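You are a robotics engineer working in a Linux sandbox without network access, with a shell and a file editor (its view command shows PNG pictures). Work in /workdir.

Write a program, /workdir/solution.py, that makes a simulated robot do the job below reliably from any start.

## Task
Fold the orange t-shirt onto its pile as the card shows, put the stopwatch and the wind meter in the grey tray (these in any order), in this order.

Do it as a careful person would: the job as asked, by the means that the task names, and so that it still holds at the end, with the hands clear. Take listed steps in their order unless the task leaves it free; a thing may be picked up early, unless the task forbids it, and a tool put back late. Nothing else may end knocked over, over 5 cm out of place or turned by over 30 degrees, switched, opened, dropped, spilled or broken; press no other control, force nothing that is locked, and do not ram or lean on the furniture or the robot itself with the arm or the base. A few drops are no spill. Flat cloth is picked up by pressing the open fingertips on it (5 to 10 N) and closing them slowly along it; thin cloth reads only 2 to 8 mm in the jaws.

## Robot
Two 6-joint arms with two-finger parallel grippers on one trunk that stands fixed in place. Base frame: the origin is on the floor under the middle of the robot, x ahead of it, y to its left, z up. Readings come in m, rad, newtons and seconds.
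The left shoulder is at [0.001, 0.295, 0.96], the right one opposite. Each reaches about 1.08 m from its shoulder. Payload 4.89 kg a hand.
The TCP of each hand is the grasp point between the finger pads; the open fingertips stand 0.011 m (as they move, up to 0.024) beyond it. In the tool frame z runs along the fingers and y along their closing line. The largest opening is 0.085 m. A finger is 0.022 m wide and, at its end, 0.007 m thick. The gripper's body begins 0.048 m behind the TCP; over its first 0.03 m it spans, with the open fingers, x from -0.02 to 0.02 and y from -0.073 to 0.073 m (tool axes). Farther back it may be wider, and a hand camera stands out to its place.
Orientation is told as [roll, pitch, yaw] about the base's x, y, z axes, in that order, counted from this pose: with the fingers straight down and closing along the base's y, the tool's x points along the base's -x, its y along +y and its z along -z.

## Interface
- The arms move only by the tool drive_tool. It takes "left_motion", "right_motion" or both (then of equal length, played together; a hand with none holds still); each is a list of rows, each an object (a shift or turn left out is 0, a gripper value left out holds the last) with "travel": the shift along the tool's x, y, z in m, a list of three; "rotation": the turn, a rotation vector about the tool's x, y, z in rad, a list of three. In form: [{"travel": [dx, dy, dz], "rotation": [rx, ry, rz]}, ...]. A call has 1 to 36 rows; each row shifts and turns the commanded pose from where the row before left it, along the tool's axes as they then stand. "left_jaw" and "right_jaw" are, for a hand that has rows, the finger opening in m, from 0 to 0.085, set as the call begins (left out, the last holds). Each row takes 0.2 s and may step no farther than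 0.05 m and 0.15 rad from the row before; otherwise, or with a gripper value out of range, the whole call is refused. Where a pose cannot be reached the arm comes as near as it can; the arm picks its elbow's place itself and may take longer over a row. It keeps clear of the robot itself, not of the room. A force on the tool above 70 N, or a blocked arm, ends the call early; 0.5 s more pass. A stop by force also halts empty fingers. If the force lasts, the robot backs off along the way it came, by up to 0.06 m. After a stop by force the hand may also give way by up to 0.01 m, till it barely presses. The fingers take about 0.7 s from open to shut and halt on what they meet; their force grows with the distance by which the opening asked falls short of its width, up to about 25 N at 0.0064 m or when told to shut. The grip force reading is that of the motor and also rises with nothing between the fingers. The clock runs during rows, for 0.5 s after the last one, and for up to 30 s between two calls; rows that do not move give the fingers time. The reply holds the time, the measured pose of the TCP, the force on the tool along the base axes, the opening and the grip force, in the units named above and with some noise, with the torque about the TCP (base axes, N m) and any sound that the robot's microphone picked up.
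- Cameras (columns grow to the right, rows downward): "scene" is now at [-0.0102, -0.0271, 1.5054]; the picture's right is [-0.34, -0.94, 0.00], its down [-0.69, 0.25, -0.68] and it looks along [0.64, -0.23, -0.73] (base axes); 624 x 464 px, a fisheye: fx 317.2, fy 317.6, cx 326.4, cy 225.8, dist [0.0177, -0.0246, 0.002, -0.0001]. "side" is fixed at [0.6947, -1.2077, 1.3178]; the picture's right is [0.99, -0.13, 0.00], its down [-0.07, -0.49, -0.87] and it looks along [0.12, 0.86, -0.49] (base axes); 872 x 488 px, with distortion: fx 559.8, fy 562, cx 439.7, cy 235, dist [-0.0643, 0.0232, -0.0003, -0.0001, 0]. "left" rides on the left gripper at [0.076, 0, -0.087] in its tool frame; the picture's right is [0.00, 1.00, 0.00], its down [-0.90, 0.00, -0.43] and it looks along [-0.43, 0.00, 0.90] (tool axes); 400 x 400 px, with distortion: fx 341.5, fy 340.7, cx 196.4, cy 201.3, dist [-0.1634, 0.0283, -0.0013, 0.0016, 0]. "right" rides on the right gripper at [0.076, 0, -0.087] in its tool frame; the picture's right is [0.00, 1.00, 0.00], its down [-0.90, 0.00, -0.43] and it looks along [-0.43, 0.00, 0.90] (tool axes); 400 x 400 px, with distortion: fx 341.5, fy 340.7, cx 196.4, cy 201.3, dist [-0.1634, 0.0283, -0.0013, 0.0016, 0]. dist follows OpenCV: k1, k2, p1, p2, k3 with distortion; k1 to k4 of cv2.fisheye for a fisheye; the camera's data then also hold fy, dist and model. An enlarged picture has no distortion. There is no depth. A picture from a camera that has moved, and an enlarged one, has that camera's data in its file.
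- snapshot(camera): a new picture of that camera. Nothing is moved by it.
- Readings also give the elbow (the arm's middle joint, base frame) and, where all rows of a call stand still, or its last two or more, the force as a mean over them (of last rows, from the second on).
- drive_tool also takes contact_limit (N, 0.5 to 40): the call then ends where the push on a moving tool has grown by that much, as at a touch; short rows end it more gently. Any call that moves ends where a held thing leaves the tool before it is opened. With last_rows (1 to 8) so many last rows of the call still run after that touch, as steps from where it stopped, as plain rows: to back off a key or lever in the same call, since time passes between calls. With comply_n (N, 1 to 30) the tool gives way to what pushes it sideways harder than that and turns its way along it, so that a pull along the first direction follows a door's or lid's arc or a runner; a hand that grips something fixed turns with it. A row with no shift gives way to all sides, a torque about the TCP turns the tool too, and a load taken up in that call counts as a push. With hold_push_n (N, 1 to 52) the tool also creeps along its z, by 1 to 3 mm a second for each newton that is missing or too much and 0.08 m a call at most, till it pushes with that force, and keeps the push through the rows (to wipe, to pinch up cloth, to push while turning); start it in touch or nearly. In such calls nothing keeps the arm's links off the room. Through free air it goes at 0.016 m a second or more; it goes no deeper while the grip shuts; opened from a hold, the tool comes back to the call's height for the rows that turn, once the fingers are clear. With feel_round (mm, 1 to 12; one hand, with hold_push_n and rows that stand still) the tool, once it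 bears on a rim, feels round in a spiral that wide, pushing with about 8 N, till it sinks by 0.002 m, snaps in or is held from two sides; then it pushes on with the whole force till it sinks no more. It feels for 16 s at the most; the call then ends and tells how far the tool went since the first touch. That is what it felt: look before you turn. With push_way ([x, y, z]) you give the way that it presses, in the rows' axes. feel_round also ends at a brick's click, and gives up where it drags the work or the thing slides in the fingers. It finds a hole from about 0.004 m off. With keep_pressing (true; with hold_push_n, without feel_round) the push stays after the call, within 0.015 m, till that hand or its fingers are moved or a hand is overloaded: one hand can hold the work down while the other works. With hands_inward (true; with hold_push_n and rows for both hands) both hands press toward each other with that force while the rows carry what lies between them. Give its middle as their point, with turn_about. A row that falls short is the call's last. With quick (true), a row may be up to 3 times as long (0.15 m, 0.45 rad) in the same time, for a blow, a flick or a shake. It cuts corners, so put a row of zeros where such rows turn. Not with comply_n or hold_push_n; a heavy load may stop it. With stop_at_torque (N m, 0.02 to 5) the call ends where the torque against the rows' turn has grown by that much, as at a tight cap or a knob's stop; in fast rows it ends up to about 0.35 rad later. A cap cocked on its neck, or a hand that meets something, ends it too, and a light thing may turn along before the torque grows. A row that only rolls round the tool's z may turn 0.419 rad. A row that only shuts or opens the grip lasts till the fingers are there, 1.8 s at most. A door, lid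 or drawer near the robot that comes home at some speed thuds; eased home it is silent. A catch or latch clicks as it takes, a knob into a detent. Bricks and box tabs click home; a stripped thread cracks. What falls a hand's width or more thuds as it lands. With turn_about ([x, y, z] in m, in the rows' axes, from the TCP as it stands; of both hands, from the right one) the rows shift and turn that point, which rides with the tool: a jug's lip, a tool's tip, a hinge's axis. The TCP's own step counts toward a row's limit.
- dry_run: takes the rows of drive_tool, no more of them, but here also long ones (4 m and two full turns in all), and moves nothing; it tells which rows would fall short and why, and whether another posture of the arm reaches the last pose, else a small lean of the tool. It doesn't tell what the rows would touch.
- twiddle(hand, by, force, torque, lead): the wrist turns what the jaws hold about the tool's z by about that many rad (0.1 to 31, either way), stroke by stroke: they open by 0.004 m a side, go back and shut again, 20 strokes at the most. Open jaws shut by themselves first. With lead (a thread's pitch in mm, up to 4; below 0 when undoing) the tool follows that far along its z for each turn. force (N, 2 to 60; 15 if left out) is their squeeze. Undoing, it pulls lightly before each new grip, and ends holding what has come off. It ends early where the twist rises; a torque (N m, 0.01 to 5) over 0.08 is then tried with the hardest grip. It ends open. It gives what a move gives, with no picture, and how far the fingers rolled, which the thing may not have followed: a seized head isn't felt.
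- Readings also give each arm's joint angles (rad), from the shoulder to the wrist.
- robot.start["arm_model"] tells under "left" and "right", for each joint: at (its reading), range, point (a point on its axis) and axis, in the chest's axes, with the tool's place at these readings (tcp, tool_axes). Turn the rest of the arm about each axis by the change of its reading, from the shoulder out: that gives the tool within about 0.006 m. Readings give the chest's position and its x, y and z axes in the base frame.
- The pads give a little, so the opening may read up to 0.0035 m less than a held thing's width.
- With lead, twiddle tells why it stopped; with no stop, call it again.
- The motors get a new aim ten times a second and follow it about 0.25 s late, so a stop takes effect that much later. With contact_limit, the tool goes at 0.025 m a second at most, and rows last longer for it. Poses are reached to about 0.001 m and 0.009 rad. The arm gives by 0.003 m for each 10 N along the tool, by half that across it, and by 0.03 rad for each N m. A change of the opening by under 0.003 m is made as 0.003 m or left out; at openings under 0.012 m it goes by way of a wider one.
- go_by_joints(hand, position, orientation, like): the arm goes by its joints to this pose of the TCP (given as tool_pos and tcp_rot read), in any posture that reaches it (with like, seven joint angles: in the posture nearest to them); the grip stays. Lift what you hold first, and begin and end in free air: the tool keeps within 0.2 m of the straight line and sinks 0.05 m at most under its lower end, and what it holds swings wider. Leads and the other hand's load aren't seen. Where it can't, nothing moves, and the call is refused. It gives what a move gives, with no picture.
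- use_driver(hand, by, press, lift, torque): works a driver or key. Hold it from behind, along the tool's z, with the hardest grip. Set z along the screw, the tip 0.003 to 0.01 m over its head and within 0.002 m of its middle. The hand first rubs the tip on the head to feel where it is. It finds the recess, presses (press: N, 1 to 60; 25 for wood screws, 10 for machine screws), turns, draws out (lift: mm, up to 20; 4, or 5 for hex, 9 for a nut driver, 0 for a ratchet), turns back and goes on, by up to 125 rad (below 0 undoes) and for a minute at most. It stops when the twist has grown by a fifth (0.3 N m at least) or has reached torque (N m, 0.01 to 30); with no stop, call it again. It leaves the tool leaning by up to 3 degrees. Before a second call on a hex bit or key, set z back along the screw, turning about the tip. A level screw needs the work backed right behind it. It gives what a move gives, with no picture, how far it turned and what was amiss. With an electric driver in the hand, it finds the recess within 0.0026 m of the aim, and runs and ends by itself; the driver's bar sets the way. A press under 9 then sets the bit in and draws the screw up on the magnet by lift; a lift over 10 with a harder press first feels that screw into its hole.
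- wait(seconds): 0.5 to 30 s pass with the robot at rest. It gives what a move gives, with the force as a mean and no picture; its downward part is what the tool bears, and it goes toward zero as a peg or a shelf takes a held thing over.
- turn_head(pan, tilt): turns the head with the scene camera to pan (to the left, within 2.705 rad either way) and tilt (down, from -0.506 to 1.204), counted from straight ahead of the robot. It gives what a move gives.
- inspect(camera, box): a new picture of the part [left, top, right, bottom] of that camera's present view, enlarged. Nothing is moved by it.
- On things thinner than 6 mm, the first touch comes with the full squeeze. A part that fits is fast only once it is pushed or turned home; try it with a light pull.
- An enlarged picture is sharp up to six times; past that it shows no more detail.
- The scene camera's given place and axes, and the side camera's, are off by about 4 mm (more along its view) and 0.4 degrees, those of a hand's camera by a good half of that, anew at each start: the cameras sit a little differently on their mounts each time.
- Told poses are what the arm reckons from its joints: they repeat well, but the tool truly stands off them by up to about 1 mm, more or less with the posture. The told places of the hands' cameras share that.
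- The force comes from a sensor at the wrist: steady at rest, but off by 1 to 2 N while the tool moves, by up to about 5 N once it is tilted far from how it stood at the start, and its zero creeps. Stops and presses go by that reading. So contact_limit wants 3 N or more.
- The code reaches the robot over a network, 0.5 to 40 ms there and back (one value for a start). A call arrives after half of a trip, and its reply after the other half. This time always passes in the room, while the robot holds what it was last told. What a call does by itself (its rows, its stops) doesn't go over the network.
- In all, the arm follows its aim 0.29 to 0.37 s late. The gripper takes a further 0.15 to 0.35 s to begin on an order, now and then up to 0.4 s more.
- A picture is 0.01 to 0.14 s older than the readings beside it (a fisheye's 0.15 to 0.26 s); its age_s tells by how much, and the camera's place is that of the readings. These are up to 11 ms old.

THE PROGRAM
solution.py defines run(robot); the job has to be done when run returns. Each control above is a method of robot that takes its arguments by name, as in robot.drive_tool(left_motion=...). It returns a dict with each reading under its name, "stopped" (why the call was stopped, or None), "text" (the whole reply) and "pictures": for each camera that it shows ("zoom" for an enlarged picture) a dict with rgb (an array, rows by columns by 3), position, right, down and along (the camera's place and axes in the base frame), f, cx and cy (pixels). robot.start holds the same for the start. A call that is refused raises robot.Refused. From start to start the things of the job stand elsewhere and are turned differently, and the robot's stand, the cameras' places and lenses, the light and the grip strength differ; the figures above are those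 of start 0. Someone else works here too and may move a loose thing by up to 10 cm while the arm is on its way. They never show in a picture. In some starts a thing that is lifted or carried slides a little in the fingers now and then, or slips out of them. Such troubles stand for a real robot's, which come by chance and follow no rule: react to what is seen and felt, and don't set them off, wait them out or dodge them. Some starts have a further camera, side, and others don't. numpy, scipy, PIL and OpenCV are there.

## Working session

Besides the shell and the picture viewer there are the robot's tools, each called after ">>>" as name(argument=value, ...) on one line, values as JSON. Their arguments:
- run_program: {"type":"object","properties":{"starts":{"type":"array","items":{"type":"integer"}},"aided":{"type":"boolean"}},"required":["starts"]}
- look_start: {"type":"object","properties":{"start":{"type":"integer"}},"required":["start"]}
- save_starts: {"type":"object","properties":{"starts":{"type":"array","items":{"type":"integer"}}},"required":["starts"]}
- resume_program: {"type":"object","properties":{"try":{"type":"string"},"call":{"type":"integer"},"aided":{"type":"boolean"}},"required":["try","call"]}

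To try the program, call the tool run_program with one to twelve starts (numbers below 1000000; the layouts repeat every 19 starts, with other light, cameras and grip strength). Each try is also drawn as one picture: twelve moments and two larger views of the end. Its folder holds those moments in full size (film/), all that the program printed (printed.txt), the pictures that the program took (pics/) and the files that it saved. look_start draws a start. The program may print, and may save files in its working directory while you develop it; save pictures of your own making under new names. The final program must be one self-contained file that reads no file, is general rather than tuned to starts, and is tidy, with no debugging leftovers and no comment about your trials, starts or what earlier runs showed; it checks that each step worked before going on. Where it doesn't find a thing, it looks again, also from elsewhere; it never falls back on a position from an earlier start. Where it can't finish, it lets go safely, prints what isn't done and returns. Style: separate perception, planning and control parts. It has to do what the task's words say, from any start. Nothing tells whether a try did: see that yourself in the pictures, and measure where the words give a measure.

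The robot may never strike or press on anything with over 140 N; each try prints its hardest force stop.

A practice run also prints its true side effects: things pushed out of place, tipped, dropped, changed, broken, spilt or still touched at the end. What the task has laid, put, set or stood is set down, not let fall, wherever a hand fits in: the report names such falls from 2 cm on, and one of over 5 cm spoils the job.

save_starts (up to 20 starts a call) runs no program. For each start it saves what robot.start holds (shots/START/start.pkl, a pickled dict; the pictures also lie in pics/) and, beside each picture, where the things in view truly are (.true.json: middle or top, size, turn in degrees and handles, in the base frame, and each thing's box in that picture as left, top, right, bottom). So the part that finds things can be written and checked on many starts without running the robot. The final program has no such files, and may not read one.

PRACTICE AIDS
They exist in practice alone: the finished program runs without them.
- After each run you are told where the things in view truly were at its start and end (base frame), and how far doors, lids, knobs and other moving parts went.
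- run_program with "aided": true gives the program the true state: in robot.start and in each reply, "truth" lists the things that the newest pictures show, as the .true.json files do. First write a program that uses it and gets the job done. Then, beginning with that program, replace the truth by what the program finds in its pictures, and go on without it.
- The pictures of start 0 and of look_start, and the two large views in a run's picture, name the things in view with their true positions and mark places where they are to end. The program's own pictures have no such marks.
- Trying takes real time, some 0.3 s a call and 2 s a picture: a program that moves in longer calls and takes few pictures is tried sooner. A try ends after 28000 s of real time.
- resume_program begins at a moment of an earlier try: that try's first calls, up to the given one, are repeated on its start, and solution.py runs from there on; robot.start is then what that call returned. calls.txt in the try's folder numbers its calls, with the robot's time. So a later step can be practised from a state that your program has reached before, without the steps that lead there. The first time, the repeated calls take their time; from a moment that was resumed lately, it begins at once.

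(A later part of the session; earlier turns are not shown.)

```bash
cd /workdir; cat src/a_geom.py src/b_see.py
```

```text
import collections
import copy
import itertools
import re

import cv2
import numpy as np
from scipy.optimize import least_squares
from scipy.spatial.transform import Rotation

HANDS = ("left", "right")
UP = np.array([0.0, 0.0, 1.0])
TOOL_DOWN = np.diag([-1.0, 1.0, -1.0])
TIP = 0.024                      # shut fingertips beyond the TCP
FINGER_WIDTH = 0.022
FINGER_THICKNESS = 0.007
WIDE_OPEN = 0.085
CAMERA_PLACE = np.array([0.076, 0.0, -0.087])

SHIRT, PILE, TRAY, STOPWATCH, WIND_METER = "t-shirt", "pile", "tray", "stopwatch", "wind meter"
SIZES = {SHIRT: (0.49, 0.365, 0.003), PILE: (0.244, 0.215, 0.041), TRAY: (0.14, 0.14, 0.025),
         STOPWATCH: (0.055, 0.055, 0.018), WIND_METER: (0.10, 0.04, 0.019)}     # length, width, height
SLEEVES = (0.18, 0.55)           # the band from one sleeve's end to the other's
TRAY_WALL, TRAY_FLOOR = 0.005, 0.004


class Trouble(Exception):
    """A step did not work and trying again did not help."""


# --------------------------------------------------------------------------
# Geometry and the arms' model
# --------------------------------------------------------------------------

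def other(hand):
    return HANDS[hand == "left"]


def dot(a, b):
    return (a * b).sum(-1)


def unit(a):
    a = np.asarray(a, float)
    return a / np.linalg.norm(a, axis=-1, keepdims=True)


def flat(a):
    return np.asarray(a, float) * [1, 1, 0]


def distance(a, b):
    """The level distance between points."""
    return np.linalg.norm(flat(a - b), axis=-1)


def left_of(a):
    return a[..., [1, 0, 2]] * [-1, 1, 0]


def heading(a):
    return np.arctan2(a[..., 1], a[..., 0])


def direction(angle):
    angle = np.asarray(angle, float)
    return np.stack([np.cos(angle), np.sin(angle), 0 * angle], -1)


def wrap(angle):
    return (angle + np.pi) % (2 * np.pi) - np.pi


class Frame:
    """A level frame on the table: a point and a direction ahead."""

    def __init__(self, origin, angle):
        self.origin, self.angle = np.array(origin, float), float(angle)
        self.ahead = direction(self.angle)
        self.left = left_of(self.ahead)

    def at(self, ahead, left=0.0, up=0.0):
        return self.origin + ahead * self.ahead + left * self.left + up * UP

    def local(self, points):
        offset = np.asarray(points) - self.origin
        return np.stack([offset @ self.ahead, offset @ self.left], -1)

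    def moved(self, ahead=0.0, left=0.0, turn=0.0):
        return Frame(self.at(ahead, left), self.angle + turn)

    def toward(self, goal, share):
        return Frame(self.origin + share * flat(goal.origin - self.origin),
                     self.angle + share * wrap(goal.angle - self.angle))

    def facing(self, angle, step):
        """The frame turned by whole steps so that it points most nearly along `angle`."""
        return self.moved(turn=step * np.round(wrap(angle - self.angle) / step))

    def grid(self, length, width, count=7):
        """Points that cover a rectangle about the origin."""
        steps = np.linspace(-0.5, 0.5, count)
        return self.at(length * steps[:, None, None], width * steps[:, None]).reshape(-1, 3)

    def outside(self, points, length, width):
        """How far points lie outside a rectangle about the origin."""
        return np.linalg.norm(np.maximum(np.abs(self.local(points)) - [length / 2, width / 2], 0), axis=-1)


def footprints(points, things, margin):
    """Whether points lie within `margin` of any of the things, given as frames by their names."""
    near = np.zeros(np.shape(points)[:-1], bool)
    for name, frame in things.items():
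        near |= frame.outside(points, *SIZES[name][:2]) <= margin
        if name == SHIRT:
            near |= frame.moved((SIZES[SHIRT][0] - SLEEVES[0]) / 2).outside(points, *SLEEVES) <= margin
    return near


def grip_frame(line, lean=0.0, pitch=0.0, flip=1):
    """Tool axes for fingers that close across the level `line`.

    `pitch` tips the fingers along the line, `lean` to its left; `flip` turns
    the hand by half a turn about them.
    """
    lean = np.asarray(lean, float)[..., None]
    pitch = np.asarray(pitch, float)[..., None]
    side = left_of(line)
    y = (side * np.cos(lean) + UP * np.sin(lean)) * flip
    z = (side * np.sin(lean) - UP * np.cos(lean)) * np.cos(pitch) + line * np.sin(pitch)
    y = np.broadcast_to(y, z.shape)
    return np.stack([np.cross(y, z), y, z], -1)


def tip_length(opening):
    """How far the fingertips stand beyond the TCP at this opening."""
    return 0.0245 - 0.0135 * (opening / WIDE_OPEN) ** 2.2


def tip_pose(tip, axes, opening=0.0):
    """The pose that puts the point between the fingertips at `tip`."""
    return tip - tip_length(opening) * axes[:, 2], axes


def standing(point, axes, opening):
    """The pose whose lowest fingertip is level with `point`, the fingers on either side of it."""
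    return tip_pose(point + tip_sag(axes, opening) * UP, axes, opening)


def shifted(pose, shift):
    return pose[0] + shift, pose[1]


def tip_sag(axes, opening):
    """How far the lowest fingertip corner lies under the point between the tips."""
    return abs(axes[2, 0]) * FINGER_WIDTH / 2 + abs(axes[2, 1]) * (opening / 2 + FINGER_THICKNESS)


class Arm:
    """Closed-form model of one arm (elbow up), with its links as capsules."""

    RADII = np.array([0.06, 0.062, 0.045, 0.045, 0.045, 0.045, 0.028, 0.022, 0.014])

    def __init__(self, model, chest):
        points, axes = np.array(model["point"]), np.array(model["axis"])
        normal = axes[1]
        self.base = points[0] + chest
        self.sign = -np.sign(axes[0][2])
        self.upper = np.linalg.norm(np.cross(points[3] - points[1], normal))
        self.fore = np.linalg.norm(np.cross(points[4] - points[3], normal))
        self.wrist_offset = (points[5] - points[0]) @ normal
        self.upper_offset = (points[1] - points[0]) @ normal
        self.wrist = abs((points[6] - points[5]) @ axes[5])
        self.tool = abs((np.array(model["tcp"]) - points[5]) @ axes[6])
        self.roll_limit = min(np.abs(model["range"][6]).min(), np.pi) - 0.12

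    def solve(self, p, axes):
        """Spare reach outward and inward, the two last joint angles and the links at the given poses."""
        p = np.broadcast_to(p, axes.shape[:-1])
        x, y, z = axes[..., 0], axes[..., 1], axes[..., 2]
        centre = p - self.tool * z
        out = centre - self.base
        radius = np.hypot(out[..., 0], out[..., 1])
        ahead = direction(heading(out) - np.arcsin(np.clip(self.wrist_offset / radius, -1, 1)))
        side = left_of(ahead)
        link = unit(np.cross(z, side))
        wrist2 = centre - self.wrist * link
        wrist1 = wrist2 - self.wrist_offset * side
        far, high = dot(wrist1 - self.base, ahead), (wrist1 - self.base)[..., 2]
        span = np.hypot(far, high)
        bend = np.arccos(np.clip((span**2 - self.upper**2 - self.fore**2) / (2 * self.upper * self.fore), -1, 1))
        rise = np.arctan2(far, high) - np.arctan2(self.fore * np.sin(bend), self.upper + self.fore * np.cos(bend))
        elbow = self.base + self.upper * (np.sin(rise)[..., None] * ahead + np.cos(rise)[..., None] * UP)
        shift = self.upper_offset * side
        links = [(self.base + shift, elbow + shift), (elbow + 1.1 * shift, elbow), (elbow, wrist1),
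                 (wrist1 - 0.02 * np.sign(self.wrist_offset) * side, wrist2), (wrist2 - 0.02 * link, centre),
                 (centre - 0.02 * z, p - 0.125 * z), (p - 0.075 * z - 0.035 * y, p - 0.075 * z + 0.035 * y),
                 (p - 0.11 * z, p - 0.095 * z + 0.078 * x), (p - 0.07 * z, p)]
        return {"reach": self.upper + self.fore - span,
                "room": span - 0.18,
                "swing": np.arcsin(np.clip(dot(z, side), -1, 1)),
                "roll": np.arctan2(-dot(y, link), -dot(x, link)),
                "links": np.stack([np.stack(ends, -2) for ends in links], -3)}

    def spheres(self, p, axes, opening):
        """Rows of centre and radius that enclose the arm and its fingers."""
        fingers = [[p + axes @ [0, side * (opening / 2 + out), z] for out, z in ((0.016, -0.06), (0.006, tip_length(opening) - 0.005))]
                   for side in (-1, 1)]
        links = np.concatenate([self.solve(p, axes)["links"][:-2], fingers, [[self.base, self.base - 0.17 * UP]]])
        centres = links[:, :1] + (links[:, 1:] - links[:, :1]) * np.linspace(0, 1, 9)[:, None]
        radii = np.r_[self.RADII[:5] + 0.012, self.RADII[5:7], 0.014, 0.014, 0.075]
        return np.column_stack([centres.reshape(-1, 3), radii.repeat(9)])


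def gap(state_a, state_b):
    """The least distance between the two arms."""
    a, b = state_a["links"], state_b["links"]
    along = np.linspace(0, 1, 7)[:, None]
    points = (a[..., :1, :] + (a[..., 1:, :] - a[..., :1, :]) * along)[..., :, None, :, :]
    start = b[..., None, :, :1, :]
    axis = b[..., None, :, 1:, :] - start
    foot = np.clip(dot(points - start, axis) / dot(axis, axis), 0, 1)[..., None]
    apart = np.linalg.norm(points - start - foot * axis, axis=-1).min(-1)
    return (apart - Arm.RADII[:, None] - Arm.RADII).min((-1, -2))


def lowest(state):
    """The height of the arm's lowest part, the fingers apart."""
    return (state["links"][..., :-1, :, 2].min(-1) - Arm.RADII[:-1]).min(-1)


# --------------------------------------------------------------------------
# Perception
# --------------------------------------------------------------------------

def project(picture, points):
    """The pixels at which a picture shows points of the base frame."""
    offset = points - np.asarray(picture["position"])
    depth = np.maximum(offset @ np.asarray(picture["along"]), 1e-3)
    x, y = offset @ np.asarray(picture["right"]) / depth, offset @ np.asarray(picture["down"]) / depth
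    k = picture.get("dist")
    if k is not None and picture.get("model") == "fisheye":
        radius = np.hypot(x, y) + 1e-9
        angle = np.arctan(radius)
        scale = angle * np.polyval([*k[3::-1], 1], angle**2) / radius
        x, y = x * scale, y * scale
    elif k is not None:
        square = np.minimum(x * x + y * y, 1.5)
        scale = 1 + k[0] * square + k[1] * square**2 + k[4] * square**3
        x, y = (x * scale + 2 * k[2] * x * y + k[3] * (square + 2 * x * x),
                y * scale + k[2] * (square + 2 * y * y) + 2 * k[3] * x * y)
    return picture["f"] * x + picture["cx"], picture.get("fy", picture["f"]) * y + picture["cy"]


class TopView:
    """A map of the level plane through `centre`, drawn from pictures; the table's white is 1."""

    def __init__(self, centre, half, cell, pictures):
        steps = np.arange(-half, half, cell)
        x, y = np.meshgrid(centre[0] - steps, centre[1] - steps, indexing="ij")
        self.points, self.cell = np.stack([x, y, np.full_like(x, centre[2])], -1), cell
        self.centre = np.array(centre, float)
        self.rgb, self.sharpness = np.zeros(self.points.shape, "f4"), np.zeros(x.shape)
        for picture in pictures:
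            self.add(picture)

    @property
    def seen(self):
        return self.sharpness > 0

    def add(self, picture):
        """Draw in what a picture shows better than the earlier ones, leaving out what the arms hide."""
        rgb, eye = picture["rgb"].astype("f4"), np.asarray(picture["position"])
        light = rgb.min(-1)
        white = np.maximum(np.median(rgb[light >= np.percentile(light, 80)], axis=0), 170)
        column, row = (a.astype("f4") for a in project(picture, self.points))
        rays = unit(self.points - eye)
        facing = rays @ np.asarray(picture["along"])
        shown = (facing > 0.55) & (column > 2) & (column < rgb.shape[1] - 3) & (row > 2) & (row < rgb.shape[0] - 3)
        for *centre, radius in picture["arms"]:
            shown &= rays @ (centre - eye) < np.sqrt(max(dot(centre - eye, centre - eye) - radius**2, 0))
        sharpness = shown * facing * rays[..., 2] / (self.centre[2] - eye[2])
        better = sharpness > self.sharpness
        self.rgb[better] = cv2.remap(rgb / white, column, row, cv2.INTER_LINEAR)[better]
        self.sharpness[better] = sharpness[better]

    def without(self, mask):
        """A copy of the map that does not show the cells of `mask`."""
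        view = copy.copy(self)
        view.rgb, view.sharpness = self.rgb * ~mask[..., None], self.sharpness * ~mask
        return view

    def space(self, mask):
        """How far each cell lies inside a mask."""
        return cv2.distanceTransform(np.pad(mask, 1).astype("u1"), cv2.DIST_L2, 5)[1:-1, 1:-1] * self.cell

    def depth(self, mask):
        """How far each cell lies inside a mask or, below 0, outside it."""
        return self.space(mask) - self.space(~mask)

    def hull(self, mask):
        """The convex hull of a mask's largest patch."""
        corners = cv2.convexHull(cv2.findNonZero(max(self.blobs(mask, 0.05, np.inf), key=np.sum).astype("u1")))
        return cv2.fillConvexPoly(np.zeros(mask.shape, "u1"), corners, 1) > 0

    def cells(self, points):
        """The indices of the cells in which points lie."""
        index = np.round((self.points[0, 0] - points)[..., :2] / self.cell).astype(int)
        return tuple(np.moveaxis(index.clip(0, len(self.points) - 1), -1, 0))

    def morph(self, mask, how, size):
        kernel = cv2.getStructuringElement(cv2.MORPH_ELLIPSE, (round(size / self.cell) | 1,) * 2)
        return cv2.morphologyEx(mask.astype("u1"), how, kernel) > 0

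    def blobs(self, mask, least, most):
        """The patches of a mask, holes filled, whose area lies between the bounds; the most central first."""
        patches = []
        for contour in cv2.findContours(mask.astype("u1"), cv2.RETR_EXTERNAL, cv2.CHAIN_APPROX_NONE)[0]:
            if least < cv2.contourArea(contour) * self.cell**2 < most:
                patches.append(cv2.drawContours(np.zeros(mask.shape, "u1"), [contour], 0, 1, -1) > 0)
        return sorted(patches, key=lambda patch: distance(self.middle(patch), self.centre))

    def middle(self, patch):
        return self.points[patch].mean(0)

    def outline(self, patch):
        """The points of a patch's border, but for those where the view ends."""
        inner, seen = (self.morph(mask, cv2.MORPH_ERODE, size * self.cell) for mask, size in ((patch, 3), (self.seen, 7)))
        return self.points[patch & ~inner & seen]

    def colour(self, name):
        """Where the map has the colour of the thing named."""
        red, green, blue = np.moveaxis(self.rgb, -1, 0)
        if name == STOPWATCH:
            return (green - blue > 0.27 * green + 0.04) & (green - blue > 0.68 * (red - blue)) & (green < 1.15 * red)
        if name == WIND_METER:
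            return (green - red > 0.15 * green + 0.03) & (green - blue > 0.1 * green)
        orange = (red - blue > 0.22 * (red + green + blue)) & (red > 0.25) & (green < 0.75 * red)
        return self.morph(orange, cv2.MORPH_OPEN, 3 * self.cell)

    def small_things(self):
        """Where the stopwatch and the wind meter are, with a margin."""
        mask = self.morph(self.colour(STOPWATCH) | self.colour(WIND_METER), cv2.MORPH_CLOSE, 0.03)
        return self.morph(mask, cv2.MORPH_DILATE, 0.01)

    def bare(self):
        """Where the map shows nothing but the table's white, in light or shade."""
        return (self.rgb.min(-1) > 0.72) & (np.ptp(self.rgb, axis=-1) < 0.16)


def fit_box(outline, angle):
    """The middle of a folded shape that points about along `angle`, with its length and width."""
    def misfit(trial):
        local = Frame(outline[0], trial).local(outline)
        edges = np.percentile(local, [4, 96], axis=0)
        return np.minimum(np.abs(local[:, None] - edges).min((1, 2)), 0.012).mean()

    frame = Frame(outline[0], min(angle + np.radians(np.arange(-25, 25, 0.25)), key=misfit))
    local = frame.local(outline)
    low, high = np.percentile(local, [4, 96], axis=0)
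    x, y = (local - (low + high) / 2).T
    sides, ends = np.abs(x) < 0.4 * (high - low)[0], np.abs(y) < 0.4 * (high - low)[1]
    right, left = np.median(local[sides & (y < 0), 1]), np.median(local[sides & (y > 0), 1])
    near, far = np.median(local[ends & (x < 0), 0]), np.percentile(local[ends & (x > 0), 0], 92)
    return frame.moved((near + far) / 2, (left + right) / 2), far - near, left - right


def find_shirt(view):
    """The middle of the spread shirt, pointing to the collar; it is measured from the hem and the side seams."""
    for patch in view.blobs(view.colour(SHIRT), 0.14, 0.28):
        points, orange = view.points[view.seen][::23], patch[view.seen][::23]
        trials = [Frame(view.middle(patch), angle).moved(-0.024) for angle in np.radians(np.arange(0, 360, 3))]
        frame = max(trials, key=lambda trial: np.mean(footprints(points, {SHIRT: trial}, 0.0) == orange))
        for _ in range(2):
            x, y = frame.local(view.outline(patch)).T
            hem = np.median(x[(x < x.min() + 0.05) & (np.abs(y) < 0.14)])
            body = (x > hem + 0.03) & (x < hem + 0.24)
            sides = [body & (side * y > 0.1) for side in (-1, 1)]
            if min(side.sum() for side in sides) < 20:
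                return None
            slope, offset = np.mean([np.polyfit(x[side] - hem, y[side], 1) for side in sides], 0)
            frame = frame.moved(hem, offset, np.arctan(slope))
        return frame.moved(SIZES[SHIRT][0] / 2)


def find_pile(view):
    """The pile's middle, pointing to the collars: away from the print, which lies toward the fold."""
    for patch in view.blobs(view.colour(PILE), 0.035, 0.09):
        white = view.morph(patch, cv2.MORPH_ERODE, 0.02) & (view.rgb[..., 2] > 0.45)
        outline = view.outline(patch)
        if white.any() and len(outline) * view.cell > 0.55:
            return fit_box(outline, heading(view.middle(patch) - view.middle(white)))[0]


def find_small(view, name):
    """The middle of the wind meter, pointing along it, or of the stopwatch, pointing to its buttons."""
    length, width, _ = SIZES[name]
    mask = view.morph(view.colour(name), cv2.MORPH_CLOSE, 0.024)
    for patch in view.blobs(mask, 0.35 * length * width, 2 * length * width):
        middle, sides, angle = cv2.minAreaRect(view.points[patch][:, :2].astype("f4"))
        if abs(max(sides) - length) > 0.025 or min(sides) > width + 0.025:
            continue
        frame = Frame([*middle, view.centre[2]], np.radians(angle + 90 * (sides[1] > sides[0])))
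        if name == STOPWATCH:
            ring = np.abs(distance(view.points, frame.origin) - width / 2 - 0.003) < 0.003
            buttons = ring & view.seen & (view.rgb.max(-1) < 0.33)
            if buttons.any():
                frame = Frame(frame.origin, heading(view.middle(buttons) - frame.origin))
        return frame


def find_tray(view):
    """The tray's middle, square with its walls: four dark bands between a light floor and the table."""
    nominal = SIZES[TRAY][0] / 2 - 0.005 + 2 * view.cell
    contents = view.small_things()
    light, shown = view.rgb.max(-1), view.seen & ~contents
    steps = np.arange(-int(0.115 / view.cell), int(0.115 / view.cell) + 1) * view.cell
    offsets = -np.stack(np.meshgrid(steps, steps, [0], indexing="ij"), -1)[:, :, 0]

    def mean_over(image, weights):
        return cv2.filter2D(image.astype("f4"), -1, (weights / weights.sum()).astype("f4"))

    def lightness(weights, power=1):
        return (mean_over(light**power * shown, weights) + 0.05 * 0.8**power) / (mean_over(shown, weights) + 0.05)

    middle = distance(offsets, 0) < 0.035
    floor = lightness(middle)
    grey = mean_over((np.ptp(view.rgb, axis=-1) < 0.14) & view.seen | contents, middle) > 0.9
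    blemish = np.sqrt(np.maximum(lightness(middle, 2) - floor**2, 0)) + 0.1 * distance(view.points, view.centre)

    def best_at(angle, half, band=3.5 * view.cell):
        contrasts = []
        for wall in angle + np.arange(4) * np.pi / 2:
            out, along = np.moveaxis(Frame([0, 0, 0], wall).local(offsets), -1, 0)
            outer, inner = (lightness(np.maximum(1 - 2 * np.abs((out - half) / band - side), 0) * (np.abs(along) < 0.055))
                            for side in (0.5, -0.5))
            contrasts.append(np.minimum(outer, floor + 0.1) - inner)
        score = grey * (0.7 * np.min(contrasts, 0) + 0.3 * np.mean(contrasts, 0) - 0.7 * blemish)
        return score.max(), angle, half, tuple(view.points.reshape(-1, 3)[score.argmax()])

    _, angle, _, _ = max(best_at(angle, nominal, 0.005 + 2.5 * view.cell) for angle in np.radians(np.arange(0, 90, 5)))
    _, _, half, _ = max(best_at(angle, half) for half in nominal + np.linspace(-0.003, 0.003, 5))
    score, angle, _, place = max(best_at(angle, half) for angle in angle + np.radians(np.arange(-4, 5)))
    if score > 0.17 - 24 * view.cell:
        return Frame(place, angle)


def find(name, view):
    """The frame of the thing named, or None where the map does not show it."""
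    if name in (STOPWATCH, WIND_METER):
        return find_small(view, name)
    return {SHIRT: find_shirt, PILE: find_pile, TRAY: find_tray}[name](view)


def glimpse(name, view):
    """Where the thing named may be, though the map shows it only roughly or in part."""
    if name == TRAY:
        frame = find_tray(view)
        return frame and frame.origin
    length, width, _ = SIZES[name]
    mask = view.colour(name) if name in (SHIRT, PILE) else view.morph(view.colour(name), cv2.MORPH_CLOSE, 0.024)
    for patch in view.blobs(mask, (0.5 if name == SHIRT else 0.33) * length * width, 1.8 * length * width):
        return view.middle(patch)


def measure_fold(view, angle):
    """The middle, length and width of the folded cloth in view, and how far any of it sticks out at the sides."""
    for patch in view.blobs(view.colour(SHIRT), 0.035, 0.3):
        outline = view.outline(patch)
        frame, length, width = fit_box(outline, angle)
        return frame, length, width, np.abs(frame.local(outline)[:, 1]).max() - width / 2
    raise Trouble("the shirt is not where it was laid")


def place_in_hand(view, name, grip):
    """How far along the grip's line the middle of the thing in the fingers lies, from its end under the camera."""
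    along, across = grip.local(view.points[view.morph(view.colour(name), cv2.MORPH_OPEN, 0.003)]).T
    offsets = along[np.abs(across) < 0.013] - SIZES[name][0] / 2
    offsets = offsets[np.abs(offsets) < 0.03]
    return offsets.max() if len(offsets) else 0.0


def tray_has_gone(view, tray):
    """Whether a partial view lacks a wall of the tray: a dark band with a lighter one outside it."""
    shown = view.seen & ~view.small_things()
    for wall in np.arange(4) * np.pi / 2:
        out, along = np.moveaxis(tray.moved(turn=wall).moved(SIZES[TRAY][0] / 2).local(view.points), -1, 0)
        outer, inner = (view.rgb[shown & (np.abs(along) < 0.06) & (np.abs(out - place) < 0.006)].max(-1)
                        for place in (0.008, -0.009))
        if min(len(outer), len(inner)) * view.cell**2 > 2e-4 and np.percentile(outer, 75) < np.percentile(inner, 25) + 0.2:
            return True
    return False
```

```bash
cd /workdir; cat src/c_plan.py
```

```text
# --------------------------------------------------------------------------
# Planning
# --------------------------------------------------------------------------

ARM_GAP = 0.035
PINCH_PITCH = 0.44               # the most that a pinching hand may be tipped
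FOLD_WIDTH = 0.194
Z_OVERRUN = 0.025                # how far past the far fold line the hands go when they lay the Z
CROSS_FOLD = -0.015              # the cross fold's place, from the strip's middle toward the collar
TOP_HALF = 0.255                 # from the cross fold to the collar
CROSS_INSET = 0.045              # the cross fold is pinched this far in from the edges, to take the flaps along
HEM_PINCH, TOP_PINCH = -0.223, 0.187      # where a side's fold line is pinched, from the shirt's middle
SIDE_OPENING, CROSS_OPENING = 0.036, 0.06
PILE_SPIN = 0.022                # how far off its middle the pile is pushed to turn by 1 rad in a metre


class Track:
    """The way of one hand's fingertips, with the tilts wanted and how much each matters."""

    def __init__(self, tips, line, lean=0.0, pitch=0.0, firm_lean=0.5, firm_pitch=0.3, steady=(1.5, 1.5)):
        self.tips, self.steady = np.array(tips, float), steady
        count = len(self.tips)
        self.line = np.broadcast_to(line, (count, 3)).copy()
        self.want = np.array([np.broadcast_to(v, count) for v in (lean, pitch)], float)
        self.firm = np.array([np.broadcast_to(v, count) for v in (firm_lean, firm_pitch)], float)


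class Plan:
    """Poses for each hand at each key of a motion."""

    def __init__(self, tracks, axes, flips, tilts, cost, slack):
        self.tips = {h: tracks[h].tips for h in tracks}
        self.axes, self.flips, self.tilts, self.cost, self.slack = axes, flips, tilts, cost, slack
        self.easy = slack > -0.002 and cost < 4
        self.first = None

    def poses(self, start, stop=None, opening=0.0):
        return {h: [tip_pose(*key, opening) for key in zip(self.tips[h][start:stop], self.axes[h][start:stop])]
                for h in self.tips}


def fit_tilts(arms, tracks, flips, floor, pinches, steps, start=1.0):
    """Tilt the hands as little as will keep them in reach, off the table and apart.

    The search begins at the tilts `start`, or at that share of those wanted.
    The first `pinches` keys are pinches. With two of them, the hands are
    taken to come one after the other, so they may overlap at key 0.
    """
    hands = list(tracks)
    want = np.array([tracks[h].want for h in hands])
    firm = np.array([tracks[h].firm for h in hands])
    steady = np.array([tracks[h].steady for h in hands])[..., None]

    def evaluate(x):
        tilts = x.reshape(x.shape[:-1] + want.shape)
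        axes, states, slack = {}, {}, []
        for i, h in enumerate(hands):
            lean, pitch = tilts[..., i, 0, :], tilts[..., i, 1, :]
            axes[h] = grip_frame(tracks[h].line, lean, pitch, flips[h])
            state = states[h] = arms[h].solve(tracks[h].tips - TIP * axes[h][..., 2], axes[h])
            slack += [state["reach"] - 0.012, state["room"], lowest(state) - floor,
                      0.1 * (arms[h].roll_limit - np.abs(np.unwrap(state["roll"]))),
                      0.1 * (1.25 - np.abs(state["swing"])),
                      0.1 * (PINCH_PITCH - np.abs(pitch[..., :pinches]))]
        if len(hands) == 2:
            slack.append((gap(*states.values()) - ARM_GAP)[..., max(pinches - 1, 0):])
        return tilts - want, axes, np.concatenate(slack, -1)

    def residuals(x):
        off, _, slack = evaluate(x)
        shape = x.shape[:-1] + (-1,)
        return np.concatenate([300 * np.minimum(slack, 0), (firm * off).reshape(shape),
                               (steady * np.diff(off)).reshape(shape)], -1)

    def jacobian(x):
        values = residuals(np.vstack([x, x + 1e-4 * np.eye(len(x))]))
        return (values[1:] - values[0]).T / 1e-4

    x = least_squares(residuals, start * want.ravel() if np.isscalar(start) else start, jacobian, max_nfev=steps, ftol=2e-3).x
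    _, axes, slack = evaluate(x)
    return Plan(tracks, axes, flips, x, 0.5 * (residuals(x) ** 2).sum(), slack.min())


def best_plan(arms, choices, floor, pinches=2, like=None):
    """The cheapest plan among several sets of tracks, each hand turned either way round; or an easy one `like` another.

    A choice is (tracks, first). With two hands, key 0 is the pinch of the hand
    `first` and key 1 that of the other, for which the first may lean aside.
    """
    def fit(tracks, first, flips, start):
        plan = fit_tilts(arms, tracks, flips, floor, pinches, 40, start)
        plan.first = first
        return plan

    plans = [fit(tracks, first, like.flips, like.tilts) for tracks, first in choices if like and first == like.first]
    if plans and plans[0].easy:
        return plans[0]
    trials = []
    for tracks, first in choices:
        usable = []
        for h, track in tracks.items():
            alone = [fit_tilts(arms, {h: track}, {h: flip}, floor, pinches, 8) for flip in (1, -1)]
            least = min(plan.cost for plan in alone)
            usable.append([plan.flips[h] for plan in alone if plan.cost < 2 * least + 1])
        for flips in itertools.product(*usable):
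            flips = dict(zip(tracks, flips))
            trials.append((fit_tilts(arms, tracks, flips, floor, pinches, 6).cost, tracks, first, flips))
    trials.sort(key=lambda trial: trial[0])
    for start in (1.0, 0.5):
        plans += [fit(*trial[1:], start) for trial in trials[:3]]
        if any(plan.easy for plan in plans):
            break
    return min(plans, key=lambda plan: plan.cost)


def after_pinch(tracks, first):
    """Prefix the tracks with the key at which the hand `first` pinches alone."""
    out = {}
    for h, track in tracks.items():
        keys = np.r_[0, np.arange(len(track.tips))]
        out[h] = Track(track.tips[keys], track.line[keys], *track.want[:, keys], *track.firm[:, keys])
        out[h].want[0, :2] = 0
        out[h].firm[0, :2] = 20, (0.6 if h == first else 20)
    return out, first


def reach_along(arm, start, way, limit):
    """How far from `start` along the level `way` the hand stays within `limit` of its shoulder."""
    offset = flat(start - arm.base)
    return np.sqrt(max(limit**2 - (offset @ left_of(way)) ** 2, 0)) - offset @ way


def lift_and_lay(hands, start, goal, span, way, lift, lay):
    """Tracks for two hands that hold a fold line: lift it, carry it and lay it down.

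    `start` and `goal` stand midway between the hands and point to the second
    one. `lift` has rows of (share of the carry, height); `lay` has rows of
    (place, height, lean, firmness), the place counted toward the goal's side `way`.
    """
    progress, rise = np.array(lift, float).T
    place, height, lean, firm = np.array(lay, float).T
    laid = goal.origin + np.outer(way * place, goal.left) + np.outer(height, UP)
    lifted = start.origin + np.outer(progress, flat(laid[0] - start.origin)) + np.outer(rise, UP)
    lines = direction(start.angle + np.r_[progress, np.ones(len(lay))] * wrap(goal.angle - start.angle))
    lean, firm = np.r_[0 * rise, -way * lean], np.r_[0.3 + 0 * rise, firm]
    return {h: Track(np.vstack([lifted, laid]) + sign * span / 2 * lines, lines, lean, 0, firm, 0.25)
            for h, sign in zip(hands, (-1, 1))}


def sides_in_tracks(arms, shirt, strip, side, hem_hand):
    """Lift the shirt by one side's fold line and lay it down in a Z, both sides folded to its back.

    `shirt` and `strip` are the shirt's frames before and after; `side` is 1 for
    its left fold line as seen from the hem, -1 for its right.
    """
    top_hand = other(hem_hand)
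    low = HEM_PINCH
    high = min(TOP_PINCH + 0.02, reach_along(arms[top_hand], shirt.at(0, side * FOLD_WIDTH / 2), shirt.ahead, 1.012))
    start, goal = (frame.moved((low + high) / 2, side * FOLD_WIDTH / 2) for frame in (shirt, strip))
    lift = [(0, 0), (0, 0.06), (0.03, 0.15), (0.2, 0.26), (0.45, 0.35), (0.7, 0.39)]
    turn = -FOLD_WIDTH - Z_OVERRUN
    lay = [(0.0, 0.39, 0, 0.4), (-0.035, 0.36, 0, 0.4), (-0.13, 0.275, 0, 0.4), (turn, 0.222, 0, 0.4),
           (turn, 0.197, 0, 0.4), (-0.15, 0.147, 0.15, 0.4), (-0.09, 0.087, 0.3, 0.4), (-0.04, 0.04, 0.45, 0.4),
           (-0.01, 0.014, 0.5, 0.4), (0.025, 0.016, 0.5, 0.4), (0.03, 0.11, 0.3, 0.2)]
    return lift_and_lay((hem_hand, top_hand), start, goal, high - low, side, lift, lay)


def halve_tracks(strip, pile, edges, span, depth):
    """Lift the strip by its cross fold till both halves hang, and lay them on the pile, the hem half underneath.

    `strip` is a frame at the strip's middle; `edges` are the hands for its
    right and left edge. The fold lies `depth` deep in the fingers.
    """
    fold, goal = strip.moved(CROSS_FOLD), Frame(pile.at(-0.119, 0, SIZES[PILE][2]), pile.angle)
    hang = TOP_HALF - depth
    top = SIZES[PILE][2] + hang + 0.04
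    keys = [(fold, 0, 0, 0.3), (fold, 0.05, 0, 0.3), (fold.moved(-0.02), 0.2, 0, 0.3)]
    keys += [(fold.moved(-0.02).toward(goal.moved(TOP_HALF), share), top, 0, 0.3) for share in (0, 0.35, 0.7, 1)]
    lay = [(hang, hang, 0.1, 0.3), (0.8 * hang, 0.86 * hang, 0.25, 0.3), (0.5 * hang, 0.58 * hang, 0.5, 0.3),
           (0.06, 0.075, 0.7, 0.4), (0.02, 0.035, 0.9, 0.5), (0.0, 0.016, 1.0, 0.7),
           (-0.035 - depth, 0.024, 1.0, 0.7), (-0.045 - depth, 0.1, 0.7, 0.2)]
    keys += [(goal.moved(ahead + depth), *rest) for ahead, *rest in lay]
    frames, heights, lean, firm = zip(*keys)
    return {h: Track([f.at(0, sign * span / 2, z) for f, z in zip(frames, heights)], [f.left for f in frames],
                     -np.array(lean), 0, firm, 0.25) for h, sign in zip(edges, (-1, 1))}


def plan_sides_in(arms, shirt, strip, side, hem_hand, like=None):
    tracks = sides_in_tracks(arms, shirt, strip, side, hem_hand)
    return best_plan(arms, [after_pinch(tracks, hem_hand)], shirt.origin[2] + 0.01, like=like)


def plan_halving(arms, strip, width, pile, edges, like=None):
    tracks = halve_tracks(strip, pile, edges, width - 2 * CROSS_INSET, (CROSS_OPENING - SIDE_OPENING) / 2)
    return best_plan(arms, [after_pinch(tracks, first) for first in HANDS], strip.origin[2] + 0.015, like=like)


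def strain(arm, points, limit):
    """How awkward points are for an arm: 0 well within its reach, 1 at the inner or at the outer `limit`."""
    far = distance(np.array(points), arm.base)
    return max(0, (far.max() - limit) / 0.07 + 1, (0.42 - far.min()) / 0.07)


def handiest(arms, points):
    """The hand for which the points are least awkward."""
    return min(HANDS, key=lambda h: strain(arms[h], points, 0.7) + 5 * strain(arms[h], points, 1.0))


def slide_way(start, goal):
    """The frames through which the pile is slid: straight out of its place first, and only then turning."""
    out = start.moved(np.clip(start.local(goal.origin)[0] / 2, -0.09, 0))
    return [start] + [out.toward(goal, share) for share in np.linspace(0, 1, 7)]


Layout = collections.namedtuple("Layout", "strip side hem_hand pile edges sides_in halving", defaults=(None, None))


def layouts(arms, shirt, home, clearance):
    """Places for the strip and for the pile at which both hands can work on them, the easiest first.

    `clearance` tells how much free table there is round points.
    """
    def uncrossed(hands, way):
        """Whether the second hand can stand along `way` from the first without the arms crossing."""
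        return way @ unit(arms[hands[1]].base - arms[hands[0]].base) > -0.15

    length, strips, piles = SIZES[SHIRT][0], [], []
    turns = np.radians(np.arange(-90, 91, 7.5))
    starts = {(side, hem): [strain(arms[h], [shirt.at(place, side * FOLD_WIDTH / 2)], 1.03)
                            for h, place in ((hem, HEM_PINCH), (other(hem), TOP_PINCH))] for side in (1, -1) for hem in HANDS}
    for turn, ahead, left in itertools.product(turns, np.arange(0, 0.13, 0.015), np.arange(-0.42, 0.43, 0.035)):
        strip = shirt.moved(ahead - length / 2, left, turn).moved(length / 2)
        room = clearance(strip.grid(length, FOLD_WIDTH))
        if room.min() < -0.02:
            continue
        for (side, hem), edges in itertools.product(starts, (HANDS, HANDS[::-1])):
            if max(starts[side, hem]) < 1 and uncrossed((hem, other(hem)), strip.ahead) and uncrossed(edges, strip.left):
                across = side * np.array([[FOLD_WIDTH / 2], [-FOLD_WIDTH / 2 - Z_OVERRUN]])
                strains = [strain(arms[h], strip.at(place, across), 1.085)
                           for h, place in ((hem, HEM_PINCH), (other(hem), TOP_PINCH))]
                strains += [strain(arms[h], [strip.at(CROSS_FOLD, y)], 1.0) for h, y in zip(edges, (-0.05, 0.05))]
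                if max(strains) < 1:
                    cost = np.square(starts[side, hem] + strains).sum() + np.sqrt(abs(turn)) + 2 * abs(left) + 5 * ahead
                    strips.append((cost + 8 * np.mean(room < 0.015), strip, side, hem, edges))
    for turn, ahead, left in itertools.product(turns[::2], np.arange(0, 0.33, 0.015), np.arange(-0.39, 0.4, 0.03)):
        pile = home.moved(-ahead, left, turn)
        if pile.local(home.origin)[0] < 0:       # it cannot be pushed home backward
            continue
        for edges in (HANDS, HANDS[::-1]):
            strains = [strain(arms[h], pile.at(np.array([[-0.22], [0.136]]), y), 1.095) for h, y in zip(edges, (-0.05, 0.05))]
            if max(strains) < 1 and uncrossed(edges, pile.left) and clearance(pile.grid(0.17, 0.15)).min() > 0:
                cost = 2 * np.square(strains).sum() + 2 * abs(turn) + 4 * abs(left) + ahead
                piles.append((cost + 10 * np.mean(clearance(pile.grid(*SIZES[PILE][:2])) < 0), pile, edges))
    strips, piles = (sorted(options, key=lambda option: option[0])[:1500] for options in (strips, piles))
    swept = [np.vstack([f.grid(*SIZES[PILE][:2]) for f in slide_way(home, pile)[::2] + [pile]]) for _, pile, _ in piles]
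    pairs = [(a[0] + b[0], i, j) for i, a in enumerate(strips) for j, b in enumerate(piles) if a[4] == b[2]]
    for _, i, j in sorted(pairs):
        (_, strip, side, hem, edges), pile = strips[i], piles[j][1]
        if strip.outside(swept[j], length, FOLD_WIDTH).min() > 0.04:
            yield Layout(strip, side, hem, pile, edges)


def choose_layout(arms, shirt, home, clearance):
    """The easiest layout for which both folds can be planned in full."""
    sides, halves = {}, {}
    for layout in layouts(arms, shirt, home, clearance):
        first, second = layout[:3], layout[3:5]
        if first not in sides and second not in halves:
            sides[first] = plan_sides_in(arms, shirt, *first)
        if second not in halves and sides[first].easy:
            halves[second] = plan_halving(arms, layout.strip, FOLD_WIDTH, *second)
            if halves[second].easy:
                return layout._replace(sides_in=sides[first], halving=halves[second])
        if len(sides) + len(halves) > 40:
            break
    raise Trouble("there is no place where both hands can fold the shirt")


def half_span(name):
    return np.hypot(*SIZES[name][:2]) / 2


def elbow_room(points, shirt, home, layout):
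    """How far points lie outside the room that the folding takes."""
    lanes = [shirt.toward(layout.strip, share).outside(points, SIZES[SHIRT][0], FOLD_WIDTH) - 0.05
             for share in np.linspace(0, 1, 5)]
    lanes += [frame.outside(points, *SIZES[PILE][:2]) - 0.18 for frame in slide_way(home, layout.pile)]
    return np.min(lanes, 0)


def free_spot(view, free, passable, start, size, arms):
    """The nearest place in easy reach of one of the arms, with `size` of free table round it and a straight way to it."""
    easy = np.any([np.abs(distance(view.points, arm.base) - 0.65) < 0.21 for arm in arms], 0)
    spots = view.points[(view.space(free) > size) & easy]
    spots = spots[np.argsort(distance(spots, start.origin))]
    lines = start.origin + (spots - start.origin)[:, None] * np.linspace(0, 1, 30)[:, None]
    way = view.space(passable)
    clear = way[view.cells(lines)].min(-1) > min(size, way[view.cells(start.origin)]) - 0.02
    if clear.any():
        return Frame([*spots[clear][0][:2], start.origin[2]], start.angle)


def pushed(wall, offset, length):
    """Shift (ahead, left) and turn of the pile in its own frame when it is pushed by `length`.

    The push goes at the angle `wall` from its ahead, and `offset` to the left of its middle.
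    """
    turn = -length * offset / PILE_SPIN
    chord = length * np.sinc(turn / 2 / np.pi)
    return chord * np.cos(wall + turn / 2), chord * np.sin(wall + turn / 2), turn


def lining_up_pushes(pile, home, clearance):
    """The best push against each wall, the best first: what it gains, its wall, its offset and the pile's way.

    They bring the pile square and in line behind its home, and never nearer to what it might hit.
    """
    offsets, lengths = np.linspace(-0.065, 0.065, 53), np.arange(0, 0.3, 0.002)
    body = Frame([0, 0, 0], 0).grid(*SIZES[PILE][:2], 5)
    margin = 0.07 if abs(wrap(pile.angle - home.angle)) > 0.4 else 0.04      # room for the fingers in later pushes
    found = []
    for wall in (0, np.pi / 2, -np.pi / 2):
        ahead, left, turn = (a[..., None] for a in pushed(wall, offsets[:, None], lengths))
        middle, way = pile.at(ahead, left), direction(pile.angle + turn)
        room = clearance(middle[..., None, :] + body[:, :1] * way + body[:, 1:2] * left_of(way))
        crowded = np.maximum(margin - room, 0).sum(-1)
        barred = np.maximum.accumulate(crowded > np.minimum.accumulate(crowded, -1) + 0.02, -1)
        x, y = np.moveaxis(home.local(middle), -1, 0)
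        twist = np.abs(wrap(pile.angle + turn[..., 0] - home.angle))
        misses = 0.5 * np.maximum(twist, 0.03) + 0.5 * np.abs(y) + 3 * np.maximum(x + 0.05 + 0.1 * twist, 0)
        i, j = np.unravel_index((misses + 10 * barred + 0.01 * lengths).argmin(), misses.shape)
        steps = [pile.moved(*pushed(wall, offsets[i], length)) for length in np.linspace(0, lengths[j], 8)]
        found.append((misses[0, 0] - misses[i, j], wall, offsets[i], steps))
    return sorted(found, key=lambda push: -push[0])


def plan_push(arms, hand, wall, offset, way):
    """The narrow sides of the open fingers come down behind a wall of the pile and push it along its way."""
    frames = [f.moved(turn=wall) for f in way]
    back, aside, low = -(SIZES[PILE][wall != 0] + FINGER_WIDTH) / 2, np.clip(offset, -0.045, 0.045), 0.0055
    tips = [frames[0].at(back - 0.025, aside, height) for height in (0.03, low)] + [f.at(back, aside, low) for f in frames]
    tips += [frames[-1].at(back - 0.02, aside, low + 0.005), frames[-1].at(back - 0.025, aside, 0.1)]
    track = Track(tips, [f.ahead for f in frames[:1] * 2 + frames + frames[-1:] * 2], 0, 0.22, 30, 3)
    return fit_tilts(arms, {hand: track}, {hand: 1}, way[0].origin[2] + 0.008, 0, 40)


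def next_push(arms, hand, pile, home, clearance):
    """The plan of the next push toward home, and where it leaves the pile; None if no push would help.

    A push from behind may slant and turn a little; till that will do, the pile is lined up.
    """
    (ahead, left), turn = pile.local(home.origin), wrap(home.angle - pile.angle)
    slant = 0.17 * max(ahead, 0)
    if abs(left) > slant + 0.016 or abs(turn) > 0.15:
        for gain, wall, offset, way in lining_up_pushes(pile, home, clearance):
            plan = plan_push(arms, hand, wall, offset, way)
            landing = Frame(plan.tips[hand][0], pile.angle + wall).grid(0.03, 0.11)
            if gain > 0.015 and plan.slack > -0.004 and clearance(landing).min() > 0:
                return plan, way[-1]
    if ahead > 0.012 and abs(turn) < 0.4:
        bend = np.clip(turn / ahead, -2.5, 2.5)
        goal = pile.moved(ahead, np.clip(left, -slant, slant), bend * ahead)
        return plan_push(arms, hand, 0, -bend * PILE_SPIN, [pile.toward(goal, share) for share in np.linspace(0, 1, 5)]), goal


def plan_slide(arms, hand, way):
    """The open fingertips press on the middle of the pile and take it along its way."""
    tips = [f.at(0, 0, SIZES[PILE][2]) for f in way]
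    choices = [({hand: Track(tips, direction([f.angle + turn for f in way]), 0, 0, 30, 0.4)}, hand) for turn in (0, np.pi / 2)]
    return best_plan(arms, choices, way[0].origin[2] + 0.01, len(way))


def grips(name, start, goal, pile):
    """Ways to hold a thing, each a frame between the fingers at the start and one at the goal.

    The tray is held by a wall away from the pile, the wind meter across its
    body and the stopwatch across its case, beside the buttons.
    """
    if name == TRAY:
        ends = start, goal.facing(start.angle, np.pi / 2)
        pairs = [[f.moved(turn=k * np.pi / 2).moved(0, (SIZES[TRAY][0] - TRAY_WALL) / 2) for f in ends] for k in range(4)]
        return sorted(pairs, key=lambda pair: -min(pile.outside(f.origin, *SIZES[PILE][:2]) for f in pair))[:3]
    starts = [start.moved(turn=turn) for turn in ((0,) if name == WIND_METER else (0, 0.3, -0.3))]
    return [(grip, goal.facing(grip.angle, np.pi)) for grip in starts]


def plan_carry(arms, hand, name, start, goal, pile):
    """A level way to the goal, round the near side of the pile, with the handiest grip and a steady tilt."""
    choices = []
    for first, last in grips(name, start, goal, pile):
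        way = [first.toward(last, share) for share in np.linspace(0, 1, 3 + int(distance(first.origin, last.origin) / 0.05))]
        tips = np.array([f.origin for f in way])
        for _ in range(0 if name == TRAY else 30):
            tips[1:-1] -= 0.01 * (pile.outside(tips[1:-1], *SIZES[PILE][:2]) < 0.085)[:, None] * pile.ahead
        choices.append(({hand: Track(tips, [f.ahead for f in way], 0, 0, 1.0, 0.4, (30, 30))}, hand))
    return best_plan(arms, choices, start.origin[2], 0)


def carry_heights(points, things):
    """How high a small thing is carried at each point: just off the table, and just over the things it passes."""
    heights = [(frame.outside(points, *SIZES[name][:2]) < 0.15) * (SIZES[name][2] + 0.011) for name, frame in things.items()]
    return np.max(heights, 0, initial=0.014)


def in_tray(tray, name, frame):
    """Whether the thing named lies within the tray's walls."""
    length, width = SIZES[name][:2] if name == WIND_METER else 0.7 * np.array(SIZES[name][:2])
    return np.abs(tray.local(frame.grid(length, width, 2))).max() < SIZES[TRAY][0] / 2 - TRAY_WALL + 0.003


def stowed_beside(tray, wind_meter, stopwatch):
    """Whether the stopwatch lies in the tray, and not on the wind meter."""
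    return in_tray(tray, STOPWATCH, stopwatch) and wind_meter.outside(stopwatch.origin, *SIZES[WIND_METER][:2]) > 0.018


def wind_meter_place(tray, stopwatch):
    """The wind meter lies along the wall farthest from the stopwatch, with just room for a finger."""
    return tray.facing(heading(stopwatch.origin - tray.origin) + np.pi / 2, np.pi / 2).moved(0, 0.029)


def stopwatch_place(tray, wind_meter):
    """The roomiest place beside the wind meter, and the room that the stopwatch leaves there."""
    spots = tray.grid(0.08, 0.08, 41)
    room = np.minimum(SIZES[TRAY][0] / 2 - TRAY_WALL - np.abs(tray.local(spots)).max(-1),
                      wind_meter.outside(spots, *SIZES[WIND_METER][:2]))
    best = np.argmax(room - 0.2 * distance(spots, tray.origin))
    return Frame(spots[best], wind_meter.angle + np.pi / 2), room[best] - SIZES[STOPWATCH][0] / 2


def subdivide(start, keys, step, turn):
    """Equally long lists of poses, one for each hand, with small steps between them."""
    poses, now = {h: [] for h in keys}, dict(start)
    for targets in zip(*keys.values()):
        goal = dict(zip(keys, targets))
        spin = {h: Rotation.from_matrix(now[h][1].T @ goal[h][1]).as_rotvec() for h in keys}
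        size = max(max(np.linalg.norm(goal[h][0] - now[h][0]) / step, np.linalg.norm(spin[h]) / turn) for h in keys)
        count = max(1, int(np.ceil(size)))
        for h in keys:
            for share in np.arange(1, count + 1) / count:
                poses[h].append((now[h][0] + share * (goal[h][0] - now[h][0]),
                                 now[h][1] @ Rotation.from_rotvec(share * spin[h]).as_matrix()))
        now = goal
    return poses


def rest_pose(arm):
    """A pose high up and out to the side, clear of the work and of the head's view."""
    outward = direction(1.2 * np.sign(arm.base[1]))
    return arm.base + 0.42 * outward + 0.2 * UP, grip_frame(outward)


def drawn_back(pose, level):
    """The pose drawn back along the fingers till it is no lower than about `level`."""
    return shifted(pose, pose[1][:, 2] * max(level - pose[0][2], 0) / min(pose[1][2, 2], -0.7))


def swung_out(arm, pose):
    """The pose turned about the shoulder, away from the other arm."""
    turn = Rotation.from_rotvec(0.35 * np.sign(arm.base[1]) * UP).as_matrix()
    return arm.base + turn @ (pose[0] - arm.base), turn @ pose[1]


def glide(arm, start, goal, level):
    """Poses from start to goal: straight, but round the shoulder, above `level`, the wrist turning the way it can."""
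    def split(axes):
        axis = np.cross(-UP, axes[:, 2])
        swing = axis / max(np.linalg.norm(axis), 1e-9) * np.arccos(np.clip(-axes[2, 2], -1, 1))
        return swing, heading(-Rotation.from_rotvec(-swing).apply(axes[:, 0]))

    share = np.linspace(0, 1, 11)[:, None]
    ends = np.array([start[0], drawn_back(goal, level)[0]])
    (near, far), (first, last) = distance(ends, arm.base), heading(ends - arm.base)
    sweep, along = np.clip(abs(last - first), 1e-3, 3), share[:, 0]
    out = np.sin(sweep) / (np.sin((1 - along) * sweep) / near + np.sin(along * sweep) / far)
    out, angle = np.maximum(out, min(near, far, 0.45)), first + along * (last - first)
    height = np.interp(along, [0, 1], np.maximum(ends[:, 2], level))
    (swing0, twist0), (swing1, twist1) = split(start[1]), split(goal[1])
    swings = Rotation.from_rotvec(swing0 + share * (swing1 - swing0))
    options = []
    for extra in (0, -2 * np.pi, 2 * np.pi):
        twists = Rotation.from_rotvec((twist0 + share * (wrap(twist1 - twist0) + extra)) * UP)
        axes = (swings * twists).as_matrix() @ TOOL_DOWN
        points = flat(arm.base) + out[:, None] * direction(angle) + np.outer(height, UP)
        for _ in range(3):
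            state = arm.solve(points, axes)
            points -= np.maximum(0.008 - state["reach"], 0)[:, None] * direction(angle)
            points += np.maximum(-state["room"], 0)[:, None] * (direction(angle) + UP)
        options.append((np.abs(np.unwrap(state["roll"])).max(), points, axes))
    _, points, axes = min(options, key=lambda option: option[0])
    return list(zip(points, axes)) + [goal]


def free_ways(arms, now, goals, rests, level):
    """Ways to `goals` on which the arms keep apart: together, in turn, from outside or by way of their `rests`."""
    def schedule(stages):
        ways, at = {h: [] for h in HANDS}, dict(now)
        for stage in stages:
            moves = {h: glide(arms[h], at[h], pose, level) for h, pose in stage.items()}
            count = len(next(iter(moves.values())))
            for h in HANDS:
                ways[h] += moves.get(h, [at[h]] * count)
            at.update(stage)
        dense = subdivide(now, ways, 0.04, 0.2)
        states = [arms[h].solve(*map(np.array, zip(*dense[h]))) for h in HANDS]
        moving = {h: ways[h] for h in HANDS if any(h in stage for stage in stages)}
        return gap(*states).min(), moving

    orders = [[goals]]
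    if len(goals) == 2:
        orders += [[{h: goals[h]}, {other(h): goals[other(h)]}] for h in HANDS]
        orders += [[{h: rests[h]}, {other(h): goals[other(h)]}, {h: goals[h]}] for h in HANDS]
    outside = {h: swung_out(arms[h], drawn_back(goals[h], level)) for h in goals}
    orders += [[outside, goals], [{h: rests[h] for h in goals}, outside, goals]]
    clear = min(ARM_GAP - 0.006, gap(*(arms[h].solve(*now[h]) for h in HANDS)) - 0.003)
    best = (0.018, None)
    for order in orders:
        least, ways = schedule(order)
        if least >= clear:
            return ways
        best = max(best, (least, ways), key=lambda option: option[0])
    return best[1]


def view_pose(arm, state, centre, height, along=None):
    """A pose from which the hand's camera sees `centre` from `height` above, clear of the fingers.

    With `along`, the picture's rows run that way. It is given after a measure of how awkward it is.
    """
    out = heading(centre - arm.base)
    if along is None:
        yaws = out + np.radians(np.arange(-90, 91, 15))
    else:
        yaws = heading(along) + np.radians([-100, -90, -80, 80, 90, 100])
    yaw, lean, pitch = (a.ravel() for a in np.meshgrid(yaws, *[np.radians(np.arange(-45, 46, 5))] * 2))
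    axes = grip_frame(direction(yaw), lean, pitch)
    sight = axes @ unit([-0.28, 0, 0.96])
    points = centre + sight * height / sight[:, 2:] - axes @ CAMERA_PLACE
    solved = arm.solve(points, axes)
    cost = (np.arccos(-sight[:, 2]) + 0.04 * np.abs(solved["roll"] - state["roll"])
            + 50 * np.maximum(0.02 - np.minimum(solved["reach"], solved["room"]), 0)
            + 10 * np.maximum(np.abs(solved["roll"]) - arm.roll_limit, 0))
    best = np.argmin(cost)
    return cost[best], (points[best], axes[best])
```

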